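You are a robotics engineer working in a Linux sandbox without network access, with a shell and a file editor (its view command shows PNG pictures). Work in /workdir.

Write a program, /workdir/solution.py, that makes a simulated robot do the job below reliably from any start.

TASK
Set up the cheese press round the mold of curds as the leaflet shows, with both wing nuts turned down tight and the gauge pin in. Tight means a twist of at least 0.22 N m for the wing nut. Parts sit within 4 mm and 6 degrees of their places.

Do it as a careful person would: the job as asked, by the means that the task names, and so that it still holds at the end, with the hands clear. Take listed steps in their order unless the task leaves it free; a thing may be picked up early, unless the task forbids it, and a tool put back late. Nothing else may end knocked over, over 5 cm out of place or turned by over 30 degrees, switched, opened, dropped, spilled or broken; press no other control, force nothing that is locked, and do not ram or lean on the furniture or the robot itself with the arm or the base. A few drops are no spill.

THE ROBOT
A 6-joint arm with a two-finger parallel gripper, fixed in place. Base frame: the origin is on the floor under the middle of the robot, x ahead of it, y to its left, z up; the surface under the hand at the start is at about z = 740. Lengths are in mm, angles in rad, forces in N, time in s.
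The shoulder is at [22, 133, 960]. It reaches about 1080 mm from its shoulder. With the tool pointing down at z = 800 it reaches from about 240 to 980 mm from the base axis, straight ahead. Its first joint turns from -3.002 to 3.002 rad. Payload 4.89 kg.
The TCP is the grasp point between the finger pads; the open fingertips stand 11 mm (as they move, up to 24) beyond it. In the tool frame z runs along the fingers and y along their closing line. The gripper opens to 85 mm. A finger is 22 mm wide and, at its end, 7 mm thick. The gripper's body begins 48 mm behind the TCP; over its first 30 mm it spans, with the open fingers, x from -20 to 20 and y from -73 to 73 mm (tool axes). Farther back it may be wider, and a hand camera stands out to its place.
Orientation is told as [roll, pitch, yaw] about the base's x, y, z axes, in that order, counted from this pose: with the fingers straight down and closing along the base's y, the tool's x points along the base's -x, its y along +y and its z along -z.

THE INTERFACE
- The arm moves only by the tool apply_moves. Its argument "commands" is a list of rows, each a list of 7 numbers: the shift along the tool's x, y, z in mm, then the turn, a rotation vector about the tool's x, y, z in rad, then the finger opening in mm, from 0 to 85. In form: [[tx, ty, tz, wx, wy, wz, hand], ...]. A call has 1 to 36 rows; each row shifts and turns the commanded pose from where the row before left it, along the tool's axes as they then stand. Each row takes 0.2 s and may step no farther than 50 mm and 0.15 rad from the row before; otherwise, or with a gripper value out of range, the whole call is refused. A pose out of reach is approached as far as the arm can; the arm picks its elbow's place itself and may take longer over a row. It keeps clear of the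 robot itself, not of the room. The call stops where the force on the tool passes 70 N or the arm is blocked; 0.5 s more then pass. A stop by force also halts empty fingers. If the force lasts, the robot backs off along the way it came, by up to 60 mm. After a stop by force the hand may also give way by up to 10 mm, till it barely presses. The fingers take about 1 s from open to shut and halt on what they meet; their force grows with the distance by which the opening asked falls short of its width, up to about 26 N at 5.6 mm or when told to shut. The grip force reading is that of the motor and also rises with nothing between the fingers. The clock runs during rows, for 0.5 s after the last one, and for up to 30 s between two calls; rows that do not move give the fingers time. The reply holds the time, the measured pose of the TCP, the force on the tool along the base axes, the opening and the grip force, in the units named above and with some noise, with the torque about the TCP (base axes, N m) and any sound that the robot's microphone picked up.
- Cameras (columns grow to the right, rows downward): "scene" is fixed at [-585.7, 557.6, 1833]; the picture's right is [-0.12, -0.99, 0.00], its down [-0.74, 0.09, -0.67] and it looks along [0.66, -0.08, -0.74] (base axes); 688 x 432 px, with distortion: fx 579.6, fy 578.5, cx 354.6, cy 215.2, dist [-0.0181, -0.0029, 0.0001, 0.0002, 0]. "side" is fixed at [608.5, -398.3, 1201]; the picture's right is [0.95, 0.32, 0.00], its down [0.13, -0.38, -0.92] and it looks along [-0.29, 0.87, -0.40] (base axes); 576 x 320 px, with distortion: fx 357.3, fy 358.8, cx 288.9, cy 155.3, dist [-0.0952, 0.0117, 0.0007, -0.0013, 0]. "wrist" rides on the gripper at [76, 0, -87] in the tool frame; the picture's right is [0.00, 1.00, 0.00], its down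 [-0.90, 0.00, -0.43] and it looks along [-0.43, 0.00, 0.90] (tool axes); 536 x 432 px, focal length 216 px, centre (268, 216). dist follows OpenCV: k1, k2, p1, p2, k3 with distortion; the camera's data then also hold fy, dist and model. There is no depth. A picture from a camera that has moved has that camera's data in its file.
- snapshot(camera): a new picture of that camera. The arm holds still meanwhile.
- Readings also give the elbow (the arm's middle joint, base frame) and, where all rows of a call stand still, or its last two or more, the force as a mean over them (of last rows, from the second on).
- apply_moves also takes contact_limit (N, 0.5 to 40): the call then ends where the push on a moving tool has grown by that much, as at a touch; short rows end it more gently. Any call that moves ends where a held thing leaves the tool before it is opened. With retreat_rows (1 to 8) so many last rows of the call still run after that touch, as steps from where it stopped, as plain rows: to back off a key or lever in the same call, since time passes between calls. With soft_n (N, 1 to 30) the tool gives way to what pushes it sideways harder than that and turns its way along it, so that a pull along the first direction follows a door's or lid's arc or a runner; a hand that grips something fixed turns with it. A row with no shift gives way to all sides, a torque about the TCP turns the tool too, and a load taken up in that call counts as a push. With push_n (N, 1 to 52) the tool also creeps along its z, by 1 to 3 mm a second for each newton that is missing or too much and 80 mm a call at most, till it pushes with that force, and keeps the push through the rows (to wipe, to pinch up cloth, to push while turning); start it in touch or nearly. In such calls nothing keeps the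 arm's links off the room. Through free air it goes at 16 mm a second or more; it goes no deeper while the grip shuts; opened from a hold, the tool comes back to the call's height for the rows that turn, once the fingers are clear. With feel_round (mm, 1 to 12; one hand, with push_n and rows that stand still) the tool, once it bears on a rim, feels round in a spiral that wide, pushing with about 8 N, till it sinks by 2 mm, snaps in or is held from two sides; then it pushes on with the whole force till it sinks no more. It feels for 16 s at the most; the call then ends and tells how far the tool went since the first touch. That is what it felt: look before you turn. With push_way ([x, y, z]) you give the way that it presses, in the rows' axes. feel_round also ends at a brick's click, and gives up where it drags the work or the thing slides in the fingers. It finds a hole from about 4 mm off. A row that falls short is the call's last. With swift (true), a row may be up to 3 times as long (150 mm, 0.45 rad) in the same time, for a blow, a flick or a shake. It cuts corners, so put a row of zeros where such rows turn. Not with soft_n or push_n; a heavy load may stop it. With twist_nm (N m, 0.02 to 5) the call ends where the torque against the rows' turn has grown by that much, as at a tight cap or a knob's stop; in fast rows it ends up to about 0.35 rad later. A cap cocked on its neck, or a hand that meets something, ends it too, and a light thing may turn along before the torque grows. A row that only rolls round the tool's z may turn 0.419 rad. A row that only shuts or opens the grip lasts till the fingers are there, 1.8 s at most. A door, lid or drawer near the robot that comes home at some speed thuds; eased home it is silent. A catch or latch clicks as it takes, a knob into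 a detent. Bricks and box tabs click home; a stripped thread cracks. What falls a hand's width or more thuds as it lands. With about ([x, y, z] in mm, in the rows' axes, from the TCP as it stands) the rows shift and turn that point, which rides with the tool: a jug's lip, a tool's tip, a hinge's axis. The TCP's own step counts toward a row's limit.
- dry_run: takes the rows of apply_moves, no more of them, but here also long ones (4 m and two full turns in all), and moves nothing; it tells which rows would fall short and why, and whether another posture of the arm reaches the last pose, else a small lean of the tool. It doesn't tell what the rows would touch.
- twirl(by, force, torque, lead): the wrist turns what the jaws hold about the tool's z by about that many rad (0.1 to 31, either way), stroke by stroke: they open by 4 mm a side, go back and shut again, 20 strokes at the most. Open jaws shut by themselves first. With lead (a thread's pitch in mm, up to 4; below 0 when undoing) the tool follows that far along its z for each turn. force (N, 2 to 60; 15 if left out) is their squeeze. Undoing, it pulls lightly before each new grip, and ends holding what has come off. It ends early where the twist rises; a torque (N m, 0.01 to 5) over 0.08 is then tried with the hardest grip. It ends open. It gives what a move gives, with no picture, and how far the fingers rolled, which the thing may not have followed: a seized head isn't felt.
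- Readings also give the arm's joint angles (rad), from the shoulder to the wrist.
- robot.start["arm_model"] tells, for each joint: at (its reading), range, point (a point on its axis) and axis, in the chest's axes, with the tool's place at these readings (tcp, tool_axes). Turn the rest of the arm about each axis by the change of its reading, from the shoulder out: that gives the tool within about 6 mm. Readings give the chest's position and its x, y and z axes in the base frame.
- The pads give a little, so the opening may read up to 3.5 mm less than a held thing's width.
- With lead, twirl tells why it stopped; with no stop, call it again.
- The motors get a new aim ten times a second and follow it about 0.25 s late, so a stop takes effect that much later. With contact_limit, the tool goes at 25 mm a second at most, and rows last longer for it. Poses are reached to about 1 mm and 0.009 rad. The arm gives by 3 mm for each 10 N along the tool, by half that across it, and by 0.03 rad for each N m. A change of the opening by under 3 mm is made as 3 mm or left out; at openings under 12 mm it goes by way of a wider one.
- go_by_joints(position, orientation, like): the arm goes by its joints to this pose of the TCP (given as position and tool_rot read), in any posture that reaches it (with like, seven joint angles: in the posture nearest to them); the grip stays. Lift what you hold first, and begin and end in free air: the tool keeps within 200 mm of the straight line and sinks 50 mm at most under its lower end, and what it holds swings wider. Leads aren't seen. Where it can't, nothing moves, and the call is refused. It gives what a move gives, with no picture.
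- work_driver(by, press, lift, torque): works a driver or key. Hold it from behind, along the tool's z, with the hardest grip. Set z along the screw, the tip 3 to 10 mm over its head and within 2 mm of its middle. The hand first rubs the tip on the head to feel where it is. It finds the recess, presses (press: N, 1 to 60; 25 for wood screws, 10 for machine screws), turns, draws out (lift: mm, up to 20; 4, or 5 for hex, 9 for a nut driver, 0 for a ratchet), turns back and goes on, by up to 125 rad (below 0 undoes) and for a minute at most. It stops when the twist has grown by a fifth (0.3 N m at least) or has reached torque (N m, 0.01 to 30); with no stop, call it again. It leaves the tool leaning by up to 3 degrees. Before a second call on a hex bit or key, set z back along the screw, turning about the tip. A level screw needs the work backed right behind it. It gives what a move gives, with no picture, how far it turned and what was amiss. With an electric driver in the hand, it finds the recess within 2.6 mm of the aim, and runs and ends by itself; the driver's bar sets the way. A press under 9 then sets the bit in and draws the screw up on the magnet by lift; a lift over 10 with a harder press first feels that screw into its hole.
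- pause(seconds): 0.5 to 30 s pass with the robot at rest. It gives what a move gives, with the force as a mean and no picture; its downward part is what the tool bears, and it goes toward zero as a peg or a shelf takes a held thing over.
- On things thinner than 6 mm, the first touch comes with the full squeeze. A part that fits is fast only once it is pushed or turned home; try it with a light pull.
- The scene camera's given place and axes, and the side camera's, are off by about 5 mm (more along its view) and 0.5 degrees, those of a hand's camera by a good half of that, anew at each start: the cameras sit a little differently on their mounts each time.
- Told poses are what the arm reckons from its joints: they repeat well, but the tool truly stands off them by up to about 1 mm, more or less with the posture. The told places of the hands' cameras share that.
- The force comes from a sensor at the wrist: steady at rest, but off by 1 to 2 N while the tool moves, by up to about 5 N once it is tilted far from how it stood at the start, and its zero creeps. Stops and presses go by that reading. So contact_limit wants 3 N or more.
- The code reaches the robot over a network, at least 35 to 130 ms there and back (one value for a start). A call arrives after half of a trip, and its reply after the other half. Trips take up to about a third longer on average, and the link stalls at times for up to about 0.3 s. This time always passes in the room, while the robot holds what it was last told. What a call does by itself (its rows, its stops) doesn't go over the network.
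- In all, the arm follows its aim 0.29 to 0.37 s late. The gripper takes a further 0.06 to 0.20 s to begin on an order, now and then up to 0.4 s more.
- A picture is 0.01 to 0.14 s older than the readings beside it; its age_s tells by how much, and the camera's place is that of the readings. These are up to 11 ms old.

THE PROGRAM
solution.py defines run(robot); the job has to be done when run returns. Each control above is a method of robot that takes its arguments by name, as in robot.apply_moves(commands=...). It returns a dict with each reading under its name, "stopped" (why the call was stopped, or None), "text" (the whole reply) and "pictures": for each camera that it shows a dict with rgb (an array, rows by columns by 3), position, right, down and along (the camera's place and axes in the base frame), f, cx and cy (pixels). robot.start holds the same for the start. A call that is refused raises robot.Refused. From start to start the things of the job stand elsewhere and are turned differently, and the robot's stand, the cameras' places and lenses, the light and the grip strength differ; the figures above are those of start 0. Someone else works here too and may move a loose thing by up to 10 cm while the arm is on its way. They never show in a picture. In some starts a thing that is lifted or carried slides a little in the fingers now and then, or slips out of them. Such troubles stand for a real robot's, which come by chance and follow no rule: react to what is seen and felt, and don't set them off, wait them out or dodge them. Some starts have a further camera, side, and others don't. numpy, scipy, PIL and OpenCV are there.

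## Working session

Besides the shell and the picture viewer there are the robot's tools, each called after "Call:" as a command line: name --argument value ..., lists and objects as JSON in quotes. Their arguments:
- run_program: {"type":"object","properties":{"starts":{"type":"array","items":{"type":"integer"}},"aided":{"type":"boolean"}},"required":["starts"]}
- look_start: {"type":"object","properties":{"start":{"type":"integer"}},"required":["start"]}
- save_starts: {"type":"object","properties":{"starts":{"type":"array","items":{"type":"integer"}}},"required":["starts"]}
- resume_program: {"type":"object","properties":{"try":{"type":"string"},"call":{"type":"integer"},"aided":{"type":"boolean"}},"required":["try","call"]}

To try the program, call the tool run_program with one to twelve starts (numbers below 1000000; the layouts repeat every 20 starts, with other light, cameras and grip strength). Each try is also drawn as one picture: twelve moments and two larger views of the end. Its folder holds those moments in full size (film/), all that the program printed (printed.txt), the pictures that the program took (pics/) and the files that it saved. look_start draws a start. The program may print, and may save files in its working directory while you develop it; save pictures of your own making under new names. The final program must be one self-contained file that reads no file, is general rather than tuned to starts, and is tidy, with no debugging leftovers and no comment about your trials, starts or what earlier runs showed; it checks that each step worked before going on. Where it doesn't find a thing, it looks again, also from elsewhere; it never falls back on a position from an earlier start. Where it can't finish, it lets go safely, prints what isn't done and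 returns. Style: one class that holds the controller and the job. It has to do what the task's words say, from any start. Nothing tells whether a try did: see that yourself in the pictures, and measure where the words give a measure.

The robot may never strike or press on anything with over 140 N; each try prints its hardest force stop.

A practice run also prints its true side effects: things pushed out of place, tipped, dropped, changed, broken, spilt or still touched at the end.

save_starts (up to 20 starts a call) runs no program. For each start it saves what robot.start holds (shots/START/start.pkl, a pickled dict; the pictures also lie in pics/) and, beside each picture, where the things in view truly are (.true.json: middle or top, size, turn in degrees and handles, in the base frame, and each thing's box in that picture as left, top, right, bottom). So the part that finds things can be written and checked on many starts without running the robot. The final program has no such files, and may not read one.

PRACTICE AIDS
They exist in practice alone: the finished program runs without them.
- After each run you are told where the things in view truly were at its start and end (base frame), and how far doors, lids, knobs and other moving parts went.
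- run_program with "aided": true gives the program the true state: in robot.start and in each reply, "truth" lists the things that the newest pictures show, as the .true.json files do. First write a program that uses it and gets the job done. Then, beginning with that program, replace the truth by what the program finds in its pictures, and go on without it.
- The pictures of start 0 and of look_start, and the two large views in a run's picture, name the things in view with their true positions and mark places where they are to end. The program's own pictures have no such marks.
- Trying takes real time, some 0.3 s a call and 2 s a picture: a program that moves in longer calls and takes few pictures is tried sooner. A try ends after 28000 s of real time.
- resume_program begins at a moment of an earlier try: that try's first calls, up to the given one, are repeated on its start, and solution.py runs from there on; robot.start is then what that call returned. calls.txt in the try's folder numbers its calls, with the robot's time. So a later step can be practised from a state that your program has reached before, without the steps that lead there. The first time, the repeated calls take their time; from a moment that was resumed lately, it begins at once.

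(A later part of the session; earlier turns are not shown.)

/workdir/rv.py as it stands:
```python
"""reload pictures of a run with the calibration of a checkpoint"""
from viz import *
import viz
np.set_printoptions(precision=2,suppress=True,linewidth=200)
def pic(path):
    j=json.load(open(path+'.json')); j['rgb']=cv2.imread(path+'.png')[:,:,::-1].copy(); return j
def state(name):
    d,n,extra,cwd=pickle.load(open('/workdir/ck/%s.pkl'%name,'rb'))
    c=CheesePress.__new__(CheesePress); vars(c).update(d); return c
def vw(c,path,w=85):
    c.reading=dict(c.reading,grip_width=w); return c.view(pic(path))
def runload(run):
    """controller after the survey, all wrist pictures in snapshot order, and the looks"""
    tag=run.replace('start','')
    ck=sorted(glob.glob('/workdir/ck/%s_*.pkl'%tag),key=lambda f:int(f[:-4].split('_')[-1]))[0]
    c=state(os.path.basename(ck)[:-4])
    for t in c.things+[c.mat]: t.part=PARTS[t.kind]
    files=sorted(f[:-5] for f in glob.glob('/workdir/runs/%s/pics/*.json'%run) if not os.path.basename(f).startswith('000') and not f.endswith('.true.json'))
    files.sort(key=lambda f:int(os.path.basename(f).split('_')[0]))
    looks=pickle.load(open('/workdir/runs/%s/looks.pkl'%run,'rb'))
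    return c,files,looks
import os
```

```bash
cd /workdir && cat src/6_search.py
```

```text
    # ------------------------------------------------------------------------ getting one's bearings

    def spot(self, kind, views, area, floor):
        """The base or the mat as it best suits the views of an area."""
        fits = [fit(PARTS[kind], frame, views, LEVEL, reaches=(4, 3, 2, 1.4, 1))
                for frame in likely_poses(kind, views, area, floor)]
        return max((self.judged(kind, facing_away(frame), views) for frame in fits), key=lambda thing: thing.seen)

    def find_base(self):
        """Finds the base roughly: in the scene camera's picture, or else from above."""
        self.shift(max(0, self.table + 350 - self.tool()[2, 3]) * Z)
        high, area = self.tool(), chart(pose(), (1100, 1100), 4.0)
        for angle in (None, 0, 0.6, -0.6, 1.2, -1.2):
            if angle is not None:
                self.travel(pose(axes=turn(angle * Z)) @ high)
            picture = self.snap("scene" if angle is None else "wrist")
            self.base = self.spot("base", [make_view(picture, told_camera(picture))], area, self.table + MAT)
            if self.base.sure:
                self.things = [self.base]
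                return
        raise Setback("the base is nowhere to be seen")

    def calibrate_camera(self):
        """Finds the base exactly, and on it the hand camera's true pose; returns the views taken."""
        pictures, mounts, away = [], [], heading(self.base.pose[:3, 1])
        self.opening = 85.0
        for yaw, pitch in ((1.5, 0), (-1.5, 0), (0, -0.4), (0, 0.35)):
            self.travel(pose(carry(self.base.pose, (0, -70, 282)), tool_axes(away + yaw, pitch)))
            pictures.append(self.snap())
            mounts.append(inverse(self.tool()) @ told_camera(pictures[-1]))
        mount = np.mean(mounts, axis=0)
        self.mount = pose(mount[:3, 3], Rotation.from_matrix(mount[:3, :3]).as_matrix())
        self.mount_error = np.eye(4)
        views = [self.view(picture) for picture in pictures]
        calibrate_roughly(views)
        self.base.pose = self.spot("base", views, chart(self.base.pose, (280, 240), 3.0), self.table + MAT).pose
        calibrate(views, self.base)
        if min(agreement(self.base.part, self.base.pose, [view]) for view in views) < 0.5:
            raise Setback("the hand camera's pictures of the base don't agree")
        self.touch_board()
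        calibrate(views, self.base)
        self.mount_error = inverse(told_camera(pictures[0])) @ views[0].camera
        return views

    def touch_board(self):
        """Feels how high the base's top is."""
        self.opening = 20.0
        self.travel(pose(carry(self.base.pose, (0, 0, 50)), tool_axes(heading(self.base.pose[:3, 1]))))
        touched = self.feel(-45 * Z)
        top = self.tool()[2, 3] - fingertip(20)
        self.shift(40 * Z)
        if not touched:
            raise Setback("the base's top can't be felt")
        self.base.pose[2, 3], self.table = top, top - BOARD - MAT

    def survey(self, views):
        """Finds the mat and all the parts."""
        mat = self.spot("mat", views, chart(self.base.pose, (560, 320), 4.0), self.table)
        if not mat.sure:
            raise Setback("the mat is nowhere to be seen")
        self.mat, frame = mat, mat.pose
        self.things.append(make_thing("leaflet", frame @ pose((-110, 195, -MAT), turn(-0.52 * X))))
        views += self.overview()
        self.mat.pose = fit(self.mat.part, frame, views, LEVEL)
        self.search(LARGE + SMALL, views)
        self.things.sort(key=lambda thing: -thing.pose[:3, 3] @ frame[:3, 0])     # of two alike, each to its nearer rod

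    def overview(self):
        """Views of the whole mat and the table round it, each time from other places."""
        self.vantages = self.vantages[1:] + self.vantages[:1]
        return [view for x in (-330, -170, 20, 220, 400)
                for view in self.look_at(carry(self.mat.pose, (x, -70, 0)), self.vantages[-1:], 235)]

    def follow_base(self):
        """Finds the base anew, with all that is on it; tells whether it has moved."""
        before = self.base.pose
        views = self.look_at(before[:3, 3], ((-40, 90), (-40, -90)), 300)
        stack, fits = [thing for thing in self.things if thing.step], []
        for frame in likely_poses("base", views, chart(before, (280, 240), 3.0), self.table + MAT):
            frame = facing_away(frame)
            blockers = [(thing.part.solids, frame @ inverse(before) @ thing.pose) for thing in stack]
            masked = [behind(view, blockers) for view in views]
            frame = fit(self.base.part, frame, masked, LEVEL)
            fits.append((agreement(self.base.part, frame, masked), frame))
        seen, frame = max(fits, key=lambda item: item[0])
        if seen < 0.35:
            raise Setback("the base is no longer to be seen")
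        rods = np.array([ROD_X * X, -ROD_X * X])
        moved = np.linalg.norm(carry(frame, rods) - carry(before, rods), axis=1).max() > 2
        if moved:
            for thing in stack + [self.base]:
                thing.pose = frame @ inverse(before) @ thing.pose
        return moved

    # ------------------------------------------------------------------------ finding things

    def known(self, kind):
        return [thing for thing in self.things if thing.kind == kind]

    def missing(self, kinds):
        return [kind for kind in kinds if len(self.known(kind)) < sum(step.kind == kind for step in STEPS)]

    def unmasked(self, views):
        """The views without what the known things hide."""
        blockers = [(thing.part.solids, thing.pose) for thing in self.others(self.held) + [self.mat]]
        return [behind(view, blockers) for view in views]

    def best_views(self, views, place, count=4):
        """The nearest of the views that show a place, with the known things in the way."""
        probes = place + grid(10, 10)
        views = [view for view in self.among(views, place) if visible(view, probes).mean() > 0.5]
        return sorted(views, key=lambda view: np.linalg.norm(view.camera[:3, 3] - place))[:count]

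    def judged(self, kind, frame, views):
        """A thing at a pose, with how well the views bear it out."""
        thing = make_thing(kind, frame)
        thing.seen, thing.evidence = agreement(thing.part, frame, views), evidence(thing.part, frame, views)
        if kind in SMALL + BARS:
            second = sorted(evidence(thing.part, frame, [view]) for view in views)[-2]
            crossed = cross_evidence(thing.part, frame, views) > (0 if kind == "spring" else 4.5)
            thing.sure = thing.evidence > 24 and second > 15 and crossed
        else:
            thing.sure = thing.seen > 0.42
        if kind in BARS:
            thing.sure = thing.sure and thing.seen > 0.55 and is_red(frame, views) == (kind == "top bar")
        return thing

    def identify(self, kind, views, guess, reach, rests=None):
        """A thing of this kind as it best suits the views, near a level guess of where it rests.

        It is taken to stand or lie squarely on a floor, unless it plainly leans.
        """
        place, part = guess[:3, 3] * (1, 1, 0), PARTS[kind]
        floors = np.unique(self.floor(place + grid(part.radius + 4, part.radius / 2)))
        guesses = [pose(place + floors[-1] * Z, guess[:3, :3]) @ rest for rest in rests or RESTING[kind]]
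        frame = best_pose(part, guesses, views, np.vstack([grid(reach, 2.0) + z * Z for z in floors - floors[-1]]))
        free, axis = self.judged(kind, frame, views), frame[:3, 2]
        if abs(axis[2]) > 0.4:
            square, slack = pose((*frame[:2, 3], 0), turn(heading(frame[:3, 0]) * Z)) @ RESTING[kind][0], LEVEL
        else:
            square, slack = pose(frame[:3, 3] * (1, 1, 0), swing(axis, axis * (1, 1, 0)) @ frame[:3, :3]), LYING
            square[2, 3] = -carry(square, part.skin)[:, 2].min()
        squares = [fit(part, shifted(square, z * Z), views, slack, turn(heading(axis) * Z))
                   for z in floors if free.evidence > 10]
        if kind == "spring":
            squares = [frame for frame in squares if slack is LEVEL] + [
                fit(part, lying_spring(views, place + z * Z), views, (0.3, 0.3, 0.01, 1e-3, 1e-3, 0.01)) for z in floors]
        best = max([free] + [self.judged(kind, frame, views) for frame in squares],
                   key=lambda thing: thing.evidence * (0.8 if thing is free else 1))
        best.sure &= all(flat_distance(carry(self.base.pose, x * X), best.pose[:3, 3]) > 10 for x in (-ROD_X, ROD_X))
        return best

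    def scan_large(self, views, area):
        """Takes note of the missing parts that the views show standing upright in an area."""
        for kind in self.missing(LARGE + ("pin",)):
            found = []
            for guess in likely_poses(kind, self.unmasked(views), area, self.table + MAT, 6):
                near = self.best_views(views, guess[:3, 3] + 8 * Z)
                if len(near) > 1:
                    found.append(self.identify(kind, near, guess, 10, RESTING[kind][:1] * (kind == "pin")))
            found = [thing for thing in found if thing.sure]
            if found:
                self.things.append(max(found, key=lambda thing: thing.evidence))
                if kind == "pin" and not self.known("stand"):
                    self.things.append(make_thing("stand", pose(carry(self.things[-1].pose, -66 * Z))))

    def leads(self, views, area, *hints):
        """Places where the views show something small that isn't known, or not by the time it comes up."""
        z = self.floor(area.cells.reshape(-1, 3)).reshape(area.cells.shape[:2]) + 6
        for place in (*hints, *likely_places(self.unmasked(views), area, z)):
            if np.linalg.norm(self.obstacles() - place, axis=1).min() > 9:
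                yield place

    def scan(self, views, place):
        """Takes note of the missing parts that close views show around a place."""
        self.scan_large(views, chart(pose(place), (230, 230)))
        for lead in islice(self.leads(views, chart(pose(place, self.mat.pose[:3, :3]), (135, 135), 3.0), place), 9):
            near = self.best_views(views, lead)
            if self.missing(SMALL) and len(near) > 1:
                kinds = [kind for kind in SMALL if kind != "pin" or self.missing([kind])]
                best = max((self.identify(kind, near, pose(lead), 8) for kind in kinds),
                           key=lambda thing: thing.evidence)
                if best.sure:
                    self.things.append(best)

    def search(self, kinds, views):
        """Follows up an overview with close looks, till no part of these kinds is missing."""
        area, visited = chart(self.mat.pose @ pose(-40 * Y), (540, 210), 3.0), []
        self.scan_large(views, area)
        for place in self.leads(views, area):
            if not self.missing(kinds):
                return
            if all(flat_distance(place, other) > 25 for other in visited):
                visited.append(place)
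                close = self.look_at(place)
                if len(close) > 1:
                    self.scan(close, place)

    def find(self, kind):
        """A part of this kind that is still to be placed, just as it lies now."""
        for _ in range(4):
            if all(thing.step for thing in self.known(kind)):
                self.search([kind], self.overview())
            old = next((thing for thing in self.known(kind) if not thing.step), None)
            if old is None:
                break
            place = old.pose[:3, 3]
            views = self.look_at(place)
            self.things = self.others(old)
            if len(views) > 1:
                near = self.among(views, place)
                lying = self.identify(kind, near, pose(place, turn(heading(old.pose[:3, 0]) * Z)), 6)
                as_was = self.judged(kind, fit(old.part, old.pose, near), near)
                thing = max((lying, as_was), key=lambda one: (one.sure, one.evidence * (1 if one is lying else 0.7)))
                if thing.sure:
                    self.things.append(thing)
                    return thing
                self.scan(views, place)
        raise Setback(f"the {kind} is nowhere to be seen")
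```

```bash
cd /workdir && cat src/7_hands.py; cat devlib.py
```

```text
    # ------------------------------------------------------------------------ taking things

    def grasps(self, thing, direct):
        """The free ways to take a thing, best first: directly for its place, or just to lay it aside."""
        pinches = [way for way in PINCHES[thing.kind] if way.direct or not direct]
        everything, found = np.vstack([self.obstacles(thing), self.mat_edge()]), []
        points = everything[np.linalg.norm(everything - thing.pose[:3, 3], axis=1) < 260]
        small = thing.kind in SMALL
        sway = 180 if small else 30 if thing.kind == "pusher" else 15
        for way, twist in product(pinches, np.radians(np.arange(-sway, min(sway + 1, 180), 15))):
            frame = thing.pose @ way.frame @ pose(axes=turn(twist * Y))
            slope = np.arcsin(np.clip(frame[2, 1], -1, 1))
            skew = np.clip(slope, -0.33, 0.33) if thing.kind == "nut" and way.direct else 0.0
            axes = turn(skew * unit(np.cross(Z, frame[:3, 1]))) @ frame[:3, :3]
            lean = angle_between(axes[:, 2], -Z)
            lying_nut = thing.kind == "nut" and way.direct and thing.pose[2, 2] < 0.5
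            if lean > (0.14 if lying_nut else 0.85) or small and abs(slope - skew) > 0.45:
                continue
            if lying_nut:
                axes = swing(axes[:, 2], -Z) @ axes
            for aside, play in product((0, 4, -4, 7, -7) if small else [0], (12, 7)):
                beyond = way.depth + way.width / 2 * abs(np.sin(skew))
                tool = pose(frame[:3, 3] - axes @ (aside, 0, fingertip(way.width) - beyond), axes)
                openings = (way.width, way.width + play)
                short = max(0, 0.6 - min(self.headroom(tool, w) for w in openings)) / np.cos(lean)
                if short > way.depth - way.least:
                    continue
                tool = tool @ pose(-short * Z)
                gap = min(self.clearance(tool @ pose(-back * Z), openings[1], points) for back in (0, 20))
                if gap > 1.0:
                    cost = (lean + (0.7 * direct if small else 2) * abs(twist) + 0.5 * (not way.direct)
                            + 0.25 * max(0, 3 - way.depth + short) + 0.008 * aside ** 2 + 0.15 * (play < 12)
                            + 0.2 * max(0, 6 - gap) + 0.03 * max(0, 18 - gap)
                            + 0.02 * abs(way.frame[0, 3]) * (thing.kind in BARS)
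                            + 0.008 * max(0, np.hypot(*carry(tool, -250 * Z)[:2]) - 850)
                            + 0.05 * angle_between(-axes[:, 0], tool[:3, 3] * (1, 1, 0))
                            + sum(abs((tool - other) * (20, 20, 20, 1)).max() < 5 for other in self.failed))
                    found.append(SimpleNamespace(tool=tool, width=way.width, opening=openings[1], cost=cost))
        for grasp in sorted(found, key=lambda grasp: grasp.cost):
            before = grasp.tool @ pose(-STANDOFF * Z)
            if (self.clearance(before, grasp.opening, points) > 1.0
                    and all(self.arm_is_free(self.posture(tool), everything) for tool in (grasp.tool, before))):
                yield grasp

    def pick(self, thing, grasp):
        """Takes a thing, after a last look at it, and lifts it a little."""
        self.failed.append(grasp.tool)
        self.opening = grasp.opening
        self.travel(grasp.tool @ pose(-STANDOFF * Z))
        views = self.among([self.view()], thing.pose[:3, 3], thing)
        frame = fit(thing.part, thing.pose, views, (2, 2, 0.1, 0.01, 0.01, 0.03))
        if agreement(thing.part, frame, views) < 0.25 or flat_distance(frame[:3, 3], thing.pose[:3, 3]) > 3:
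            raise Setback(f"the {thing.kind} is no longer where it was")
        goal, thing.pose = frame @ inverse(thing.pose) @ grasp.tool, frame
        self.reach(goal, grasp)
        self.set_fingers(grasp.width - 9)
        if not -3.6 < self.reading["grip_width"] - grasp.width < 2.5:
            raise Setback(f"the {thing.kind} is not properly between the fingers")
        tool = self.tool()
        squared = pose(tool[:3, 3], swing(tool[:3, 1], goal[:3, 1]) @ tool[:3, :3])
        self.held, self.grip, self.width = thing, inverse(squared) @ frame, self.reading["grip_width"]
        self.grip[1, 3] = (inverse(goal) @ frame)[1, 3]
        if self.feel(30 * Z, 10.0, 15.0):
            if self.holding():
                self.glide(tool)
                self.let_go()
            raise Setback(f"the {thing.kind} doesn't come along")
        self.failed.pop()

    def reach(self, goal, grasp):
        """Brings the open fingers gently round a thing; where they have to go low, they feel for the floor."""
        room, shut = self.headroom(grasp.tool, grasp.opening), self.headroom(grasp.tool, grasp.width)
        low = shut < 1.5
        if not self.feel(carry(goal, -9 * Z) - self.tool()[:3, 3], 3.0, 5.0):
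            self.align(goal @ pose(-7 * Z))
            touched = self.feel(7 * goal[:3, 2]) or low and self.feel(-(room + 3) * Z)
            if (goal[:3, 3] - self.tool()[:3, 3]) @ goal[:3, 2] < 2.5:
                if touched or low:
                    self.shift((room - shut + 0.5) * Z)
                return
        raise Setback("something is in the way of the fingers")

    def take(self, step):
        """Gets a step's part into the fingers, in a grip from which it can be put in its place."""
        for _ in range(4):
            thing = self.find(step.kind)
            slot = self.slot(step)
            failures = sum(flat_distance(tool[:3, 3], thing.pose[:3, 3]) < 20 for tool in self.failed)
            if failures % 3 == 2 and self.push_clear(thing):
                continue
            for grasp in islice(self.grasps(thing, direct=True), 16):
                if self.placings(thing, inverse(grasp.tool) @ thing.pose, grasp.width, slot):
                    return self.pick(thing, grasp)
            grasp = next(self.grasps(thing, direct=False), None)
            if grasp:
                self.pick(thing, grasp)
                self.lay_aside()
            elif not self.push_clear(thing):
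                break
        raise Setback(f"no grip on the {step.kind} would do")

    def push_clear(self, thing):
        """Pushes a small thing that lies in a tight spot into the open; tells whether there was a way to."""
        place, points, own = thing.pose[:3, 3], self.obstacles(thing), carry(thing.pose, thing.part.skin)
        room = cKDTree(np.vstack([points, self.mat_edge()])[:, :2])
        ways = sorted(ROUND, key=lambda way: -room.query(place[:2] + 35 * way[:2])[0])
        for way, side in product(ways[:12] * (thing.kind in SMALL), (1, -1)):
            behind_it = place + (((own - place) @ way).min() - 16) * way
            tools = [pose(behind_it + along * way, tool_axes(heading(side * way))) for along in range(0, 41, 8)]
            start = shifted(tools[0], (2 - min(self.headroom(tool, 12) for tool in tools)) * Z)
            if (start[2, 3] - fingertip(12) < own[:, 2].max() - 3
                    and self.floor(own + 35 * way).max() <= self.floor(place[None])[0]
                    and all(self.clearance(shifted(start, along * way), 12, points) > 3 for along in (0, 20, 40))
                    and self.arm_is_free(self.posture(start), points)):
                self.opening = 12.0
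                self.travel(shifted(start, 30 * Z))
                if not self.feel(-30 * Z, 2.0):
                    self.feel(40 * way, 2.0)
                    thing.pose = shifted(thing.pose, 35 * way)
                self.shift(30 * Z)
                self.failed.append(pose(place))
                return True
        return False

    def let_go(self, play=12.0, back=35.0):
        """Opens the fingers and draws them back."""
        thing, tool = self.held, self.tool()
        thing.pose = tool @ self.grip
        self.held = self.grip = None
        self.set_fingers(self.width + play)
        self.shift(-back * tool[:3, 2], 12.0)

    def lay_aside(self):
        """Lays the held thing on a free spot of the mat, where it is easy to take again."""
        thing, points = self.held, self.obstacles()
        axes = DOWN @ self.grip[:3, :3]
        axis = axes[:, 2]
        if thing.kind in REVERSIBLE and axis[2] < 0.3 * axis[0]:
            axis = -axis
        upright = axis[2] > 0.6 or thing.kind not in SMALL or thing.kind in RINGS and abs(axis[1]) < 0.5
        tilt = rotvec(swing(axis, Z if upright else axis * (1, 1, 0) - 0.2 * X * abs(axis[2])))
        if thing.kind != "nut" or abs(axes[1, 1]) < 0.7:        # held by its hub, a nut would land on one wing
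            axes = turn(tilt / max(1, np.linalg.norm(tilt))) @ axes
        margin = min(thing.part.radius + 25, 140)
        spots = chart(self.mat.pose, (420 - margin, 160 - margin), 20.0).cells.reshape(-1, 3)
        room = cKDTree(points[:, :2]).query(spots[:, :2])[0] - thing.part.radius
        merit = np.minimum(room, 70) - 0.03 * np.linalg.norm(spots - self.tool()[:3, 3], axis=1)
        for spot, swerve in product(spots[np.argsort(-merit)[:30]], (0, 0.8, -0.8, 1.6, -1.6, 2.4, -2.4, 3.1)):
            front = (axes @ inverse(self.grip)[:3, :3])[:, 0] if upright else -axes[:, 2]
            laid = pose(spot, turn((heading(-spot) - heading(front) + swerve) * Z) @ axes)
            tool = shifted(laid, (spot[2] - carry(laid, thing.part.skin)[:, 2].min()) * Z) @ inverse(self.grip)
            over = shifted(tool, (10 + max(0, -self.headroom(tool, self.width))) * Z)
            if (self.clearance(tool, self.width + 12, points, self.grip) > 8
                    and self.arm_is_free(self.posture(tool), points) and self.way_to(over)):
                self.travel(over)
                self.feel(-16 * Z)
                self.shift(Z)
                return self.let_go()
        raise Setback(f"no free spot for the {thing.kind}")

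    # ------------------------------------------------------------------------ putting things in place

    def slot(self, step):
        """Where a step's part is to sit: as near the middle as the things that guide it allow."""
        guides = self.known(step.guide)
        if step.guide == "rod":
            guides = [make_thing("rod", self.base.pose @ pose((x, 0, ROD_TOP)))
                      for x in ([step.x] if step.x else [-ROD_X, ROD_X])]
        ideal = self.base.pose @ pose((step.x, 0, step.height))
        off = (np.mean([guide.pose[:3, 3] for guide in guides], axis=0) - ideal[:3, 3]) * (1, 1, 0)
        off -= unit(off) * min(1.0, np.linalg.norm(off))
        return SimpleNamespace(pose=shifted(ideal, off), drop=step.drop, guides=guides)

    def placings(self, thing, grip, width, slot):
        """Tool poses that bring a thing in this grip down to a slot, best first.

        Each comes with how far above its seat the thing has to be let go. A level tool has its
        camera below or beside it, which keeps the wrist on the robot's side of the press.
        """
        points, found = self.obstacles(thing), []
        spins = (0, np.pi) if thing.kind in BARS else np.radians(np.arange(0, 360, 15))
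        flips = (0, np.pi) if thing.kind in REVERSIBLE else (0,)
        most = max(2, slot.drop - (5 if thing.kind in RINGS else 22))
        shorts = [short for short in (0, 1.5, 3, 6, 9, 10.5, 15, 18, 24, 30, 36) if short < most]
        for spin, flip in product(spins, flips):
            tool = slot.pose @ pose(axes=turn(spin * Z) @ turn(flip * X)) @ inverse(grip)
            joints = self.posture(tool) if tool[2, 2] < 0.25 and tool[2, 0] < 0.85 else None
            if joints is None or self.posture(shifted(tool, (slot.drop + HOVER) * Z)) is None:
                continue
            for short in shorts:
                raised = shifted(tool, short * Z)
                gap = min(self.clearance(raised, w, points) for w in (width, width + 12))
                if gap > 0.8 and self.arm_is_free(arm_joints(self.arm, raised, joints), points):
                    cost = (0.03 * short + 0.05 * max(0, 10 - gap) + angle_between(tool[:3, 2], -Z)
                            + 0.1 * np.abs(joints - self.joints()).max() + np.cos(joints[4]) ** 2)
                    found.append(SimpleNamespace(tool=tool, short=short, cost=cost))
                    break
        return sorted(found, key=lambda placing: placing.cost)

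    def study_grip(self, view):
        """How the held thing sits in the fingers, and whether it has slid there."""
        part = PLAIN_SPRING if self.held.kind == "spring" else self.held.part
        frame, views, axes = view.tool @ self.grip, [behind(view, [], 1)], view.tool[:3, :3]
        kept = fit(part, frame, views, (1.0, 0.3, 0.1, 0.01, 0.01, 0.01), axes)
        shifts, rough = grid(12, 1.0)[:, [0, 2, 1]] @ axes.T, []
        for angle in np.arange(-0.5, 0.51, 0.1):
            swung = view.tool @ pose(axes=turn(angle * Y)) @ self.grip
            swung = shifted(swung, (frame - swung)[:3, 3] * (self.held.kind in SMALL))
            scores = sweep(part, swung, views, shifts, 1.3) - 0.004 * np.linalg.norm(shifts, axis=1)
            rough.append((scores.max() - 0.15 * abs(angle), shifted(swung, shifts[scores.argmax()])))
        slid = fit(part, max(rough, key=lambda item: item[0])[1], views, (3, 0.3, 3, 0.01, 0.1, 0.01), axes)
        has_slid = agreement(part, slid, views) > agreement(part, kept, views) + 0.12
        return inverse(view.tool) @ (slid if has_slid else kept), has_slid

    def study_slot(self, slot, view):
        """Corrects a slot by the edges that are to guide the held thing, as seen from above."""
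        was, now = [guide.pose[:3, 3] for guide in slot.guides], []
        for guide in slot.guides:
            views = self.among([view], guide.pose[:3, 3], self.base, guide)
            frame = fit(guide.part, guide.pose, views, (1, 1, 0.05, 1e-3, 1e-3, 0.003))
            trusted = view.tool[2, 2] < -0.7 and agreement(guide.part, frame, views) > 0.3
            now.append((frame if trusted else guide.pose)[:3, 3])
        spin = heading(now[-1] - now[0]) - heading(was[-1] - was[0]) if len(now) > 1 else 0.0
        slot.pose = nudged(slot.pose, np.r_[np.mean(now, 0) - np.mean(was, 0), 0, 0, spin])

    def shows_press(self, view):
        """Whether a view shows the base and all that is on it where they were."""
        stack = [self.base] + [thing for thing in self.things if thing.step]
        return sum(evidence(thing.part, thing.pose, self.among([view], thing.pose[:3, 3], thing))
                   for thing in stack) > 0

    def aim(self, step):
        """Carries the held thing over its slot; returns that slot and the placing that fits what is seen."""
        thing, followed = self.held, False
        for _ in range(4):
            slot = self.slot(step)
            placing = next(iter(self.placings(thing, self.grip, self.width, slot)), None)
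            if placing is None:
                break
            own = inverse(slot.pose) @ placing.tool @ self.grip
            hover = shifted(placing.tool, (slot.drop + HOVER) * Z + 32 * placing.tool[:3, 1] * (thing.kind in BARS))
            over_rods = self.base.pose[2, 3] + ROD_TOP + 15 - carry(hover @ self.grip, thing.part.skin)[:, 2].min()
            for lift in (over_rods, 0) if over_rods > 15 else (0,):
                self.travel(shifted(hover, lift * Z))
                view = self.view()
                grip, has_slid = self.study_grip(view)
                if has_slid:
                    self.grip = grip
                    break
                if not followed and not self.shows_press(view):
                    self.follow_base()
                    followed = True
                    break
            else:
                self.study_slot(slot, view)
                self.grip, placing.tool = grip, slot.pose @ own @ inverse(grip)
                return slot, placing
        raise Setback(f"the {thing.kind} can't be brought to its place")

    def tap(self, seated, start, end):
        """Comes down over a pose, from one height above it toward another, till it touches.

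        Returns the height that is left, and the way that the touch has pushed the hand aside.
        """
        rise = seated[2, 3] + start - self.tool()[2, 3]
        if rise > 1:
            self.shift(rise * Z)
        self.align(shifted(seated, start * Z))
        tool, force, depths = self.tool(), self.force(), [1]
        while depths[-1] < start - end - 0.5:
            depths.append(depths[-1] + (2 if 8 < depths[-1] < start - end - 8 else 1))
        self.send([shifted(tool, -depth * Z) for depth in depths], contact_limit=4.0)
        aside = (self.tool() - tool)[:3, 3] + 0.15 * (self.force() - force)
        return self.tool()[2, 3] - seated[2, 3], aside[:2]

    def lower(self, slot, placing):
        """Feels the held thing's way down to its seat, by taps at the likeliest places."""
        kind, seated = self.held.kind, placing.tool
        rim, end = slot.drop, placing.short or -1.5
        enough = max(placing.short + min(2, rim / 2), rim - SHOULDER - 4)       # from there it slides home by itself
        self.align(shifted(seated, (rim + 12) * Z))
        if kind == "nut":       # it sinks so little that the rod's tip has to be felt first
            rim = self.tap(shifted(seated, 4.5 * seated[:3, 1]), rim + 6, rim - 7)[0]
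            end, enough = rim - 5, rim - 2
        spins = np.array([-1, 0, 1] if kind in BARS else [0])
        taps = np.vstack([grid(3.3, 1.0) + (*(seated[:2, 3].round() - seated[:2, 3]), spin) for spin in spins])
        holes = np.vstack([grid(3.6, 0.5) + spin * Z for spin in np.unique(np.r_[spins, spins / 2])])
        apart = holes - taps[:, None]
        misses = (np.linalg.norm(apart[..., :2], axis=2) + 0.8 * abs(apart[..., 2])) / (1.7 if kind == "spring" else 1)
        chances = np.exp(-0.5 * ((holes / (1.3, 1.3, 0.7)) ** 2).sum(1))
        start, tried, patience = rim + 4, [], 5
        while len(tried) < 24 and patience:
            best = (np.exp(-(misses / 0.9) ** 2) @ chances).argmax()
            tool = nudged(seated, np.r_[taps[best, :2], 0, 0, 0, taps[best, 2] * SMALLEST[5]])
            left, aside = self.tap(tool, start, end)
            if left <= enough or not self.holding():
                return
            tried.append((left, tool))
            chances *= 1 - 0.95 * np.exp(-(misses[best] / 1.0) ** 4)
            if np.linalg.norm(aside) > 0.45:
                chances *= np.where(apart[best, :, :2] @ aside > 0, 1, 0.7 if kind in BARS else 0.3)
            if rim - left > min(slot.drop / 4, 4):
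                chances *= np.where(misses[best] < 1.7, 1, 0.02)
            patience -= patience < 5 or rim - left > min(slot.drop / 4, 4) or slot.drop < 4
            start = rim + 4 if kind == "spring" else min(left + 4, rim + 4)
        if patience < 5:        # it has found its way in, but sticks: back to where it went deepest
            left = self.tap(min(tried, key=lambda item: item[0])[1], start, end)[0]
        if patience == 5 or kind == "nut" and left > enough:
            raise Setback(f"the {kind} doesn't go in")

    def check(self, thing, slot):
        """Looks whether a thing that was let go has come to rest in its slot."""
        place = slot.pose[:3, 3]
        views = self.among(self.look_at(place, ((0, 55), (0, -55))), place, thing)
        if not views:
            raise Setback(f"the {thing.kind} can't be looked at")
        spins = np.arange(0, np.pi, 0.26) if thing.kind == "nut" else [0]
        seat = pose(place, levelled(thing.pose)[:3, :3])
        fits = [fit(thing.part, seat @ pose(axes=turn(spin * Z)), views, (1.5, 1.5, 0.7, 0.02, 0.02, 0.3))
                for spin in spins]
        caught = [fit(thing.part, shifted(seat, z * Z), views, (2, 2, 2, 0.1, 0.1, 0.3))
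                  for z in np.arange(6, slot.drop + 4, 4.0)]
        scores = [agreement(thing.part, frame, views) for frame in fits] + [
            agreement(thing.part, frame, views) - 0.1 for frame in caught]
        thing.pose = (fits + caught)[np.argmax(scores)]
        off = thing.pose[:3, 3] - place
        if max(scores) < 0.3 or np.hypot(*off[:2]) > 3 or abs(off[2]) > 3:
            raise Setback(f"the {thing.kind} is not in its place")
        thing.pose = levelled(shifted(thing.pose, -off[2] * Z))

    def install(self, step):
        """Does one of the leaflet's steps."""
        self.take(step)
        thing = self.held
        slot, placing = self.aim(step)
        try:
            self.lower(slot, placing)
        except Setback:
            if self.holding():      # what slips out just here may well have fallen into its place
                raise
        self.let_go()
        self.check(thing, slot)
        thing.step, thing.turned = step, 0.0
        if thing.kind == "nut":
            self.turn_down(thing)

import pickle,time,os,numpy as np,cv2
NAMES={'cheese press base':'base','whey dish':'dish','curd mold':'mold','follower disc':'follower','pusher block':'pusher','press bar':'press bar','top bar':'top bar','spring seat':'seat','press spring':'spring','brass collar':'collar','gauge pin':'pin','wing nut':'nut'}
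np.set_printoptions(precision=2,suppress=True,linewidth=200)
def log(*a):
    with open('log.txt','a') as f: print(*a,file=f)
class Spy:
    def __init__(s,robot,n=0): s.r=robot; s.n=n; s.start=robot.start; s.Refused=robot.Refused; s.truth=robot.start.get('truth'); s.shots=[]; s.quiet=False
    def __getattr__(s,name):
        f=getattr(s.r,name)
        def call(**k):
            r=f(**k); s.n+=1
            if r.get('truth'): s.truth=r['truth']
            if name!='snapshot' and 'position' in r:
                o={a:b for a,b in k.items() if a!='commands'}
                s.last=r
                log('  #%d R%.0f %s n=%d %s t=%.0f p=%s r=%s F=%s M=%s w=%.1f g=%.0f j6=%.2f %s %s'%(s.n,time.time()-T0,name[:5],len(k.get('commands',[])),o or '',r['clock'],np.array(r['position']),np.degrees(r['tool_rot']).round(1),np.array(r['ft_force']),np.array(r['torque']),r['grip_width'],r['grip_force'],r['joint angles'][-1],r['stopped'] or '',{a:b for a,b in r.items() if a not in('clock','position','tool_rot','ft_force','torque','grip_width','grip_force','joint angles','elbow','chest position','chest axes','stopped','text','pictures','truth','mean force',"joints allow a turn about the tool's z of") and not a.startswith('stopped')} or ''))
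            elif name=='snapshot': s.shots.append(s.n); log('  #%d R%.0f snap %s'%(s.n,time.time()-T0,k['camera']))
            return r
        return call
def save(c,name,**extra):
    d={k:v for k,v in vars(c).items() if k!='robot'}
    pickle.dump((d,c.robot.n,extra,os.getcwd()),open('/workdir/ck/%s.pkl'%name,'wb')); print('ck',name,c.robot.n)
def load(cls,robot,name):
    d,n,extra,cwd=pickle.load(open('/workdir/ck/%s.pkl'%name,'rb'))
    c=cls.__new__(cls); vars(c).update(d); c.robot=Spy(robot,n); return c,extra
def tru(c,kind):
    return [(x['centre'],x['yaw'],x['tilt']) for x in c.robot.truth if NAMES.get(x['name'])==kind]

import sys,functools,traceback
def brief(v):
    if isinstance(v,(float,np.floating)): return '%.2f'%v
    if isinstance(v,(list,tuple)): return '('+' '.join(brief(x) for x in v)+')'
    return str(v).replace('\n','')
def watch(cls,spec,G):
    """log expressions over the locals of methods when they return or raise"""
    M=sys.monitoring; M.use_tool_id(3,'dev'); codes={}
    def report(name,frame,ret,how=''):
        L=dict(G,**dict(frame.f_locals),ret=ret,tru=tru); out=[]
        for e in spec[name].split(';'):
            try: out.append(brief(eval(e,L)))
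            except Exception as x: out.append('?')
        log('#%d'%L['self'].robot.n,name+how,*out)
    def on_return(code,off,ret): report(codes[code],sys._getframe(1),ret)
    M.register_callback(3,M.events.PY_RETURN,on_return)
    for name in spec:
        f=getattr(cls,name); codes[f.__code__]=name; M.set_local_events(3,f.__code__,M.events.PY_RETURN)
        def wrap(f=f,name=name):
            @functools.wraps(f)
            def g(*a,**k):
                try: return f(*a,**k)
                except Exception as e:
                    tb=e.__traceback__.tb_next
                    report(name,tb.tb_frame,None,' FAILED[%s]'%e); raise
            return g
        setattr(cls,name,wrap())
def near_truth(c,thing):
    ts=tru(c,thing.kind) if c.robot.truth else []
    if not ts: return '-'
    t=min(ts,key=lambda t:np.linalg.norm(np.array(t[0])-thing.pose[:3,3]))
    return 'err%s T%s'%((thing.pose[:3,3]-t[0]).round(1),t[2])
SPEC={
 'calibrate_camera':'self.table;self.base.pose[:3,3];self.mount_error[:3,3];[agreement(self.base.part,self.base.pose,[v]) for v in views]',
 'survey':'carry(inverse(self.base.pose),self.mat.pose[:3,3]);self.missing(LARGE+SMALL);[(t.kind,near_truth(self,t),"ev%.0f"%t.evidence,"t%.0f"%np.degrees(np.arccos(np.clip(t.pose[2,2],-1,1)))) for t in self.things if t.kind in LARGE+SMALL]',
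 'follow_base':'seen;ret',
 'scan':'carry(inverse(self.base.pose),place)[:2].round();self.missing(LARGE+SMALL)',
 'find':'kind;ret.seen;ret.evidence;ret.pose[:3,3];"axis";ret.pose[2,2];near_truth(self,ret);ret is lying',
 'take':'step.kind;failures;grasp.cost',
 'push_clear':'thing.kind;ret;way',
 'pick':'thing.kind;"z";grasp.tool[:3,2];"seen";agreement(thing.part,frame,views);"w";grasp.width;self.reading["grip_width"];"grip";self.grip[:3,3]',
 'reach':'room;shut;touched;self.tool()[:3,3]-goal[:3,3]',
 'lay_aside':'thing.kind;spot;upright',
 'study_grip':'self.held.kind;has_slid;agreement(part,kept,views);agreement(part,slid,views);(inverse(view.tool)@kept-self.grip)[:3,3];(inverse(view.tool)@slid-self.grip)[:3,3];np.degrees(rotvec(inverse(view.tool)@slid@inverse(self.grip)))',
 'study_slot':'agreement(guide.part,frame,views);np.array(now)-np.array(was)',
 'shows_press':'ret;sum(evidence(t.part,t.pose,self.among([view],t.pose[:3,3],t)) for t in stack)',
 'aim':'thing.kind;placing.short;placing.tool[:3,2]',
 'tap':'seated[:2,3];start;end;ret',
 'check':'thing.kind;max(scores[:len(fits)]);max(scores[len(fits):]+[0]);off;carry(inverse(self.base.pose),thing.pose[:3,3]);near_truth(self,thing)',
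 'stroke':'first;angle;twist;nut.turned;nut.stiff',
 'lower':'kind;len(tried);left',
 'work':'self.steps_left()',
 'give_up':'reason',

 'turn_down':'there;nut.tight;near_truth(self,nut)',
 'recover':'',
 'advance':'step.kind;self.reading["clock"];time.time()-T0;time.process_time()',
}
T0=time.time()
def drive(G,robot,ck=None,prepare=None,spec={},limit=6300,most=14):
    """run the job with logging and a checkpoint after each step; ck resumes from one"""
    cls=G['CheesePress']; G=dict(G,near_truth=near_truth,time=time,T0=T0)
    watch(cls,dict(SPEC,**spec),G); record(cls)
    advance=cls.advance; tag=os.path.basename(os.getcwd()).replace('start',''); trouble=[]
    def stepped(c):
        if time.time()-T0>limit or len(trouble)>=most or sum('nowhere' in str(e) for e in trouble)>=3: raise TimeoutError
        try: advance(c)
        except Exception as e:
            trouble.append(e)
            if not isinstance(e,G['Setback']): log(traceback.format_exc()); print('BUG',repr(e))
            raise G['Setback'](str(e))
        keep(c,'%s_%d'%(tag,c.robot.n))
    cls.advance=stepped
    if ck:
        c,_=load(cls,robot,ck); c.reading=robot.start if 'position' in robot.start else c.reading
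        for t in c.things+[c.mat]: t.part=G['PARTS'][t.kind]
    else: c=cls(Spy(robot))
    if prepare: prepare(c)
    try: c.work()
    except TimeoutError: print('CUT OFF at',c.steps_left()[0].kind)
    print('real %.0f s, cpu %.0f s, setbacks'%(time.time()-T0,time.process_time()),[str(e)[:60] for e in trouble])
def keep(c,name):
    d={k:v for k,v in vars(c).items() if k!='robot'}
    d['reading']={k:v for k,v in d['reading'].items() if k!='pictures'}
    pickle.dump((d,c.robot.n,{},os.getcwd()),open('/workdir/ck/%s.pkl'%name,'wb'))

def record(cls):
    """note which snapshots each look took, for analysis offline"""
    look=cls.look_at; looks=[]
    def noted(c,place,*a,**k):
        first=len(c.robot.shots); views=look(c,place,*a,**k)
        looks.append(dict(by=sys._getframe(1).f_code.co_name,place=np.array(place),shots=list(range(first,len(c.robot.shots))),n=c.robot.n,truth=c.robot.truth,
                          things=[(t.kind,t.pose.copy()) for t in c.things]))
        pickle.dump(looks,open('looks.pkl','wb')); return views
    cls.look_at=noted
```

```bash
cd /workdir && cat o23.py && cat o25.py && ls runs 2>/dev/null | tail -5; ls
```

```text
from o7 import *
run=sys.argv[1]; kind=sys.argv[2]
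c,files,looks=runload(run); ims=[]
for n in map(int,sys.argv[3:]):
    l=[l for l in looks if l['n']==n][0]
    c.things=[make_thing(k,p) for k,p in l['things']]; c.base=c.known('base')[0]
    T=[t for t in truths(l['truth']) if t[0]==kind]
    t=min(T,key=lambda t:flat_distance(t[1],l['place']))
    c.things=[x for x in c.things if not(x.kind==kind and flat_distance(x.pose[:3,3],t[1])<40)]
    vs=[vw(c,files[i]) for i in l['shots']]
    nr=c.best_views(vs,l['place']); t0=time.time()
    b=c.identify(kind,nr,pose(l['place']),8)
    print(n,t[1:],len(nr),'ev %.0f x %.0f seen %.2f'%(b.evidence,cross_evidence(b.part,b.pose,nr),b.seen),b.sure,(b.pose[:3,3]-t[1]).round(1),b.pose[:3,2],[round(float(evidence(b.part,b.pose,[v]))) for v in nr],'%.1fs'%(time.time()-t0))
    ims+=[draw(v,[(b.part,b.pose)],centre=t[1],half=35,s=4) for v in (nr*2)[:3]]+[draw(v,[],centre=t[1],half=35,s=4) for v in (nr*2)[:3]]
mont(ims,'pics/m1.png',6)
"""kinematic dry run of the whole job on a layout's true places"""
from rv import *
import sys,time
class Dry(CheesePress):
    def send(s,poses,rest=0,**o):
        j=s.joints()
        for p in poses:
            j=arm_joints(s.arm,p,j)
            if j is None: return 'out of reach'
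            if not s.within_limits(j,0.0): s.notes.append('LIMIT')
        if poses:
            s._t=poses[-1]; J=np.zeros(7); J[s.turning]=j; s.reading=dict(s.reading,**{'joint angles':J}); s.rows+=len(poses)
        s.reading=dict(s.reading,grip_width=s.width if s.held else s.opening)
    def tool(s): return s._t if hasattr(s,'_t') else CheesePress.tool(s)
    def view(s,p=None): return None
    def find(s,kind):
        t=next(t for t in s.known(kind) if not t.step); n=len(s.look_at(t.pose[:3,3]))
        if n<3: s.notes.append('looks%d'%n)
        s.things=s.others(t)+[t]; return t
    def pick(s,t,g):
        s.opening=g.opening; s.travel(g.tool@pose(-STANDOFF*Z)); s.follow([g.tool])
        s.held,s.grip,s.width=t,inverse(g.tool)@t.pose,g.width; s.follow([shifted(g.tool,30*Z)])
        if g.cost>0.6: s.notes.append('cost%.1f/w%.0f'%(g.cost,g.width))
    def lay_aside(s): s.notes.append('ASIDE'); CheesePress.lay_aside(s)
    def push_clear(s,t): r=CheesePress.push_clear(s,t); s.notes.append('PUSH%d'%r); return r
    def feel(s,by,*a):
        if s.held and by[2]<-15: by=by*10/16
        s.shift(by); return False
    def study_grip(s,v): return s.grip,False
    def shows_press(s,v): return True
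    def study_slot(s,*a): pass
    def lower(s,slot,p):
        s.follow([shifted(p.tool,p.short*Z)]); s.slot_=slot
        if p.short>3 or p.tool[2,2]>-0.95: s.notes.append('short%.0f/z%.1f'%(p.short,p.tool[2,2]))
    def check(s,t,slot):
        n=len(s.look_at(slot.pose[:3,3],((0,55),(0,-55)))); t.pose=levelled(pose(slot.pose[:3,3],t.pose[:3,:3]))
        if n<2: s.notes.append('checks%d'%n)
    def stroke(s,nut): nut.turned+=np.pi; nut.tight=nut.turned>RUN; s.reading['grip_width']=99
    def roll(s,*a,**k): pass
def setup(n,flip=0):
    st=pickle.load(open('shots/%d/start.pkl'%n,'rb')); T=json.load(open('shots/%d/all.json'%n))
    c=Dry(SimpleNamespace(start=st,Refused=KeyError)); c.rows=0
    b=T[0]; c.base=make_thing('base',facing_away(pose(np.array(b['centre'])-75*Z,turn(np.radians(b['yaw'])*Z))))
    c.mat=make_thing('mat',c.base.pose@pose((0,-35.3,-26)))
    c.things=[c.base,make_thing("leaflet", c.mat.pose @ pose((-110, 195, -MAT), turn(-0.52 * X)))]
    for x in T[1:]:
        k=NAMES[x['name']]; p=np.array(x['centre']); A=turn(np.radians(x['yaw'])*Z)
        if k=='pin': p=p+33.2*Z; c.things.append(make_thing('stand',pose(p-66*Z)))
        if k in LARGE and x['tilt']>3:
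            l=carry(inverse(c.mat.pose),p); out=c.mat.pose[:3,:3]@(np.sign(l[0])*X if abs(l[0])-420>abs(l[1])-160 else np.sign(l[1])*Y)
            A=turn(np.radians(x['tilt'])*np.cross(Z,out))@A
        elif x['tilt']>3: A=A@turn(np.radians(x['tilt'])*X*(1-2*flip))
        c.things.append(make_thing(k,pose(p,A)))
    c.things.sort(key=lambda t:-t.pose[:3,3]@c.base.pose[:3,0])
    return c
if __name__=='__main__':
  for n in map(int,sys.argv[1:]):
    c=setup(n); out=[]; t0=time.time(); bad=0
    while c.steps_left() and bad<2:
        c.notes=[]; k=c.steps_left()[0].kind
        try: c.advance()
        except Setback as e: c.notes.append('SETBACK %s'%e); bad+=1; c.held=c.grip=None
        if c.notes: out.append('%s: %s'%(k,' '.join(c.notes)))
    print(n,'%.0fs'%(time.time()-t0),c.rows,' | '.join(out),flush=True)
030_start58
031_start32
031_start39
031_start41
031_start78
__pycache__
build.py
cal.py
ck
collect.py
core.py
dev.py
devlib.py
geo.py
mock.py
mont.py
o1.py
o10.py
o11.py
o12.py
o13.py
o14.py
o15.py
o16.py
o17.py
o18.py
o19.py
o2.py
o20.py
o21.py
o22.py
o23.py
o24.py
o25.py
o26.py
o27.py
o28.py
o29.py
o3.py
o30.py
o31.py
o4.py
o5.py
o6.py
o7.py
o8.py
o9.py
off.py
ortho.py
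p1.py
p2.py
pics
runs
rv.py
shots
show.sh
solution.py
src
start0
sub.py
sv.sh
t1.py
t2.py
t3.py
t4.py
t5.py
t6.py
t7.py
t8.py
tdev.py
tool_list.py
tq.py
viz.py
```

```bash
cd /workdir && cat o7.py | head -40; grep -v '^  #' runs/031_start32/log.txt | tail -32 | cut -c1-260; timeout 200 python3 o23.py 031_start32 nut 559
```

```text
from rv import *
import sys,time
def truths(T): return [(NAMES[x['name']],np.array(x['centre']),x['tilt']) for x in T if x['name'] in NAMES]
def recal(c,files):
    views=[vw(c,f) for f in files[1:5]]
    calibrate_roughly(views); calibrate(views,c.base); c.mount_error=inverse(told_camera(views[0].picture))@views[0].camera
    return views
if __name__=='__main__':
  for run in sys.argv[1:]:
    c,files,looks=runload(run); views=recal(c,files)
    c.things=[t for t in c.things if t.kind in('base','leaflet')]
    T=truths(json.load(open('shots/%d/all.json'%(int(run.split('start')[1])%20))))
    def near(p):
        d=[flat_distance(p,t[1]) for t in T]; i=np.argmin(d); return '%s%d'%(T[i][0][:3],T[i][2]) if d[i]<16 else '-'
    vs=[vw(c,files[i]) for l in looks if l['by'] in('survey','overview') for i in l['shots']][:5]
    area=chart(c.mat.pose@pose(-40*Y),(540,210),3.0)
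    for V in (views+vs,vs):
        c.things=[t for t in c.things if t.kind in('base','leaflet')]
        t=time.time(); c.scan_large(V,area); t1=time.time()
        print(run,[(x.kind[:3],near(x.pose[:3,3]),round(float(x.seen),2)) for x in c.things[2:] if x.kind!='stand'],'%.1f'%(t1-t))
        print('    ',' '.join(near(p) for p in c.leads(V,area)),'%.1f'%(time.time()-t1))
    self.take(step)
    ~~~~~~~~~^^^^^^
  File "/workdir/devlib.py", line 50, in g
    try: return f(*a,**k)
                ~^^^^^^^^
  File "solution.py", line 1301, in take
    thing = self.find(step.kind)
  File "/workdir/devlib.py", line 50, in g
    try: return f(*a,**k)
                ~^^^^^^^^
  File "solution.py", line 1198, in find
    self.search([kind], self.overview())
    ~~~~~~~~~~~^^^^^^^^^^^^^^^^^^^^^^^^^
  File "solution.py", line 1190, in search
    close = self.look_at(place)
  File "/workdir/devlib.py", line 119, in noted
    first=len(c.robot.shots); views=look(c,place,*a,**k)
                                    ~~~~^^^^^^^^^^^^^^^^
  File "solution.py", line 994, in look_at
    and self.arm_is_free(self.posture(tool), points) and self.way_to(tool)):
                                                         ~~~~~~~~~~~^^^^^^
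  File "solution.py", line 948, in way_to
    up, down = self.way_up(start, height, slant), self.way_up(goal, height, slant)[::-1]
                                                  ~~~~~~~~~~~^^^^^^^^^^^^^^^^^^^^^
  File "solution.py", line 923, in way_up
    knee += [shifted(end, 30 * Z)] * (rise > 30 and self.posture(shifted(end, 45 * Z)) is not None)
            ~~~~~~~~~~~~~~~~~~~~~~~^~~~~~~~~~~~~~~~~~~~~~~~~~~~~~~~~~~~~~~~~~~~~~~~~~~~~~~~~~~~~~~~
TypeError: can't multiply sequence by non-int of type 'numpy.bool'

#894 recover ?
#894 give_up FAILED[can't multiply sequence by non-int of type 'numpy.bool'] can't multiply sequence by non-int of type 'numpy.bool'
#894 work FAILED[can't multiply sequence by non-int of type 'numpy.bool'] (namespace(kind='nut', x=-95.0, height=182.5, drop=4, guide='rod') namespace(kind='pin', x=0, height=180, drop=52, guide='top bar'))
559 (array([644., 725., 754.]), 82) 3 ev 9 x 1 seen 0.36 False [ -6.6 -16.6  -5. ] [-0.24 -0.   -0.97] [2, 19, 7] 0.6s
```

```bash
cd /workdir && grep -v '^  #' runs/031_start32/log.txt | grep -n '^#' | awk -F'#' '{split($2,a," "); if (a[1]>440) print}' | cut -c1-200 | head -70
```

```text
182:#442 tap [557. 595.] 5.34 -2.06 (4.14 [-0.22 -0.07])
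183:#446 tap [557. 596.] 6.94 -2.06 (4.34 [ 0.25 -0.07])
184:#446 lower nut 6 4.14
185:#452 check nut 0.50 0.46 [-1.73  1.42  0.74] [ 92.78  -0.22 182.5 ] err[-0.6 -0.4 -2.9] T8
186:#456 stroke -1.76 3.14 0.01 3.14 False
187:#458 stroke -1.77 2.51 0.00 5.66 False
188:#464 follow_base 0.68 False
189:#464 turn_down FAILED[the nut hasn't taken hold on its rod] False False err[ -78.4 -118.6  206. ] T82
190:#464 advance FAILED[the nut hasn't taken hold on its rod] nut 827.80 2802.68 67.23
191:#466 recover ?
192:#472 find nut 0.58 66.83 [578.96 407.88 760.15] axis -0.00 err[-1.  -0.1  0.2] T90 True
193:#480 reach 2.72 0.60 True [ 0.79  1.41 -1.21]
194:#482 pick nut z [-0. -0. -1.] seen 0.55 w 42 40.70 grip [ 2.16 -0.   14.76]
195:#482 take nut 0 1.67
196:#485 study_grip nut False 0.51 0.53 [1.04 0.15 0.02] [0.11 0.05 1.5 ] [0.01 0.68 0.35]
197:#485 shows_press False -130.22
198:#489 follow_base 0.65 False
199:#491 study_grip nut False 0.51 0.53 [1.05 0.05 0.02] [ 0.36 -0.07  1.55] [-0.18  2.07  0.75]
200:#491 study_slot 0.14 [[0. 0. 0.]]
201:#491 aim nut 0 [0.87 0.49 0.  ]
202:#495 tap [552.06 601.76] 10 -3 (4.15 [-0.1  -0.11])
203:#498 tap [554. 598.] 8.15 -0.85 (4.02 [0.19 0.09])
204:#502 tap [555. 597.] 8.02 -0.85 (1.02 [-3.97  1.26])
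205:#502 lower nut 1 1.02
206:#508 check nut 0.56 0.46 [ 0.37 -0.98  0.09] [ 95.95  -0.43 182.5 ] err[-1.5  0.2  0.1] T0
207:#513 stroke -1.79 3.15 0.02 3.15 False
208:#515 stroke -1.78 3.13 0.06 6.28 False
209:#517 stroke -1.78 3.14 0.02 9.42 False
210:#519 stroke -1.79 3.14 0.03 12.55 False
211:#521 stroke -1.78 3.13 0.01 15.69 False
212:#523 stroke -1.79 3.14 0.04 18.83 False
213:#525 turn_down True False err[-1.5  0.2 -0.6] T0
214:#525 advance nut 955.00 3846.27 71.94
215:#531 scan [93. -0.] (nut)
216:#541 find FAILED[can't multiply sequence by non-int of type 'numpy.bool'] nut ? ? ? axis ? ? False
217:#541 take FAILED[can't multiply sequence by non-int of type 'numpy.bool'] nut ? ?
218:#541 advance FAILED[can't multiply sequence by non-int of type 'numpy.bool'] nut 976.90 3915.82 76.03
259:#543 recover ?
260:#559 scan [ 71. 122.] (nut)
261:#565 scan [-139.    0.] (nut)
262:#571 scan [ 214. -256.] (nut)
263:#577 scan [485.  76.] (nut)
264:#583 scan [538.  -8.] (nut)
265:#589 scan [-500. -247.] (nut)
266:#595 scan [  31. -243.] (nut)
267:#601 scan [ 457. -206.] (nut)
268:#607 scan [ 304. -119.] (nut)
269:#614 scan [-139.   39.] (nut)
270:#620 scan [ 394. -167.] (nut)
271:#626 scan [506.  94.] (nut)
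272:#628 find FAILED[can't multiply sequence by non-int of type 'numpy.bool'] nut ? ? ? axis ? ? ?
273:#628 take FAILED[can't multiply sequence by non-int of type 'numpy.bool'] nut ? ?
274:#628 advance FAILED[can't multiply sequence by non-int of type 'numpy.bool'] nut 1236.10 4657.98 157.87
315:#630 recover ?
316:#646 scan [ 71. 122.] (nut)
317:#646 find FAILED[can't multiply sequence by non-int of type 'numpy.bool'] nut ? ? ? axis ? ? ?
318:#646 take FAILED[can't multiply sequence by non-int of type 'numpy.bool'] nut ? ?
319:#646 advance FAILED[can't multiply sequence by non-int of type 'numpy.bool'] nut 1271.40 4771.12 167.05
360:#648 recover ?
361:#664 scan [-139.    0.] (nut)
362:#664 find FAILED[can't multiply sequence by non-int of type 'numpy.bool'] nut ? ? ? axis ? ? ?
363:#664 take FAILED[can't multiply sequence by non-int of type 'numpy.bool'] nut ? ?
364:#664 advance FAILED[can't multiply sequence by non-int of type 'numpy.bool'] nut 1314.50 4890.08 173.56
405:#666 recover ?
406:#682 scan [ 71. 125.] (nut)
407:#688 scan [-139.    0.] (nut)
408:#694 scan [485.  76.] (nut)
409:#700 scan [ 214. -253.] (nut)
410:#706 scan [529.  -5.] (nut)
411:#712 scan [ 301. -119.] (nut)
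```

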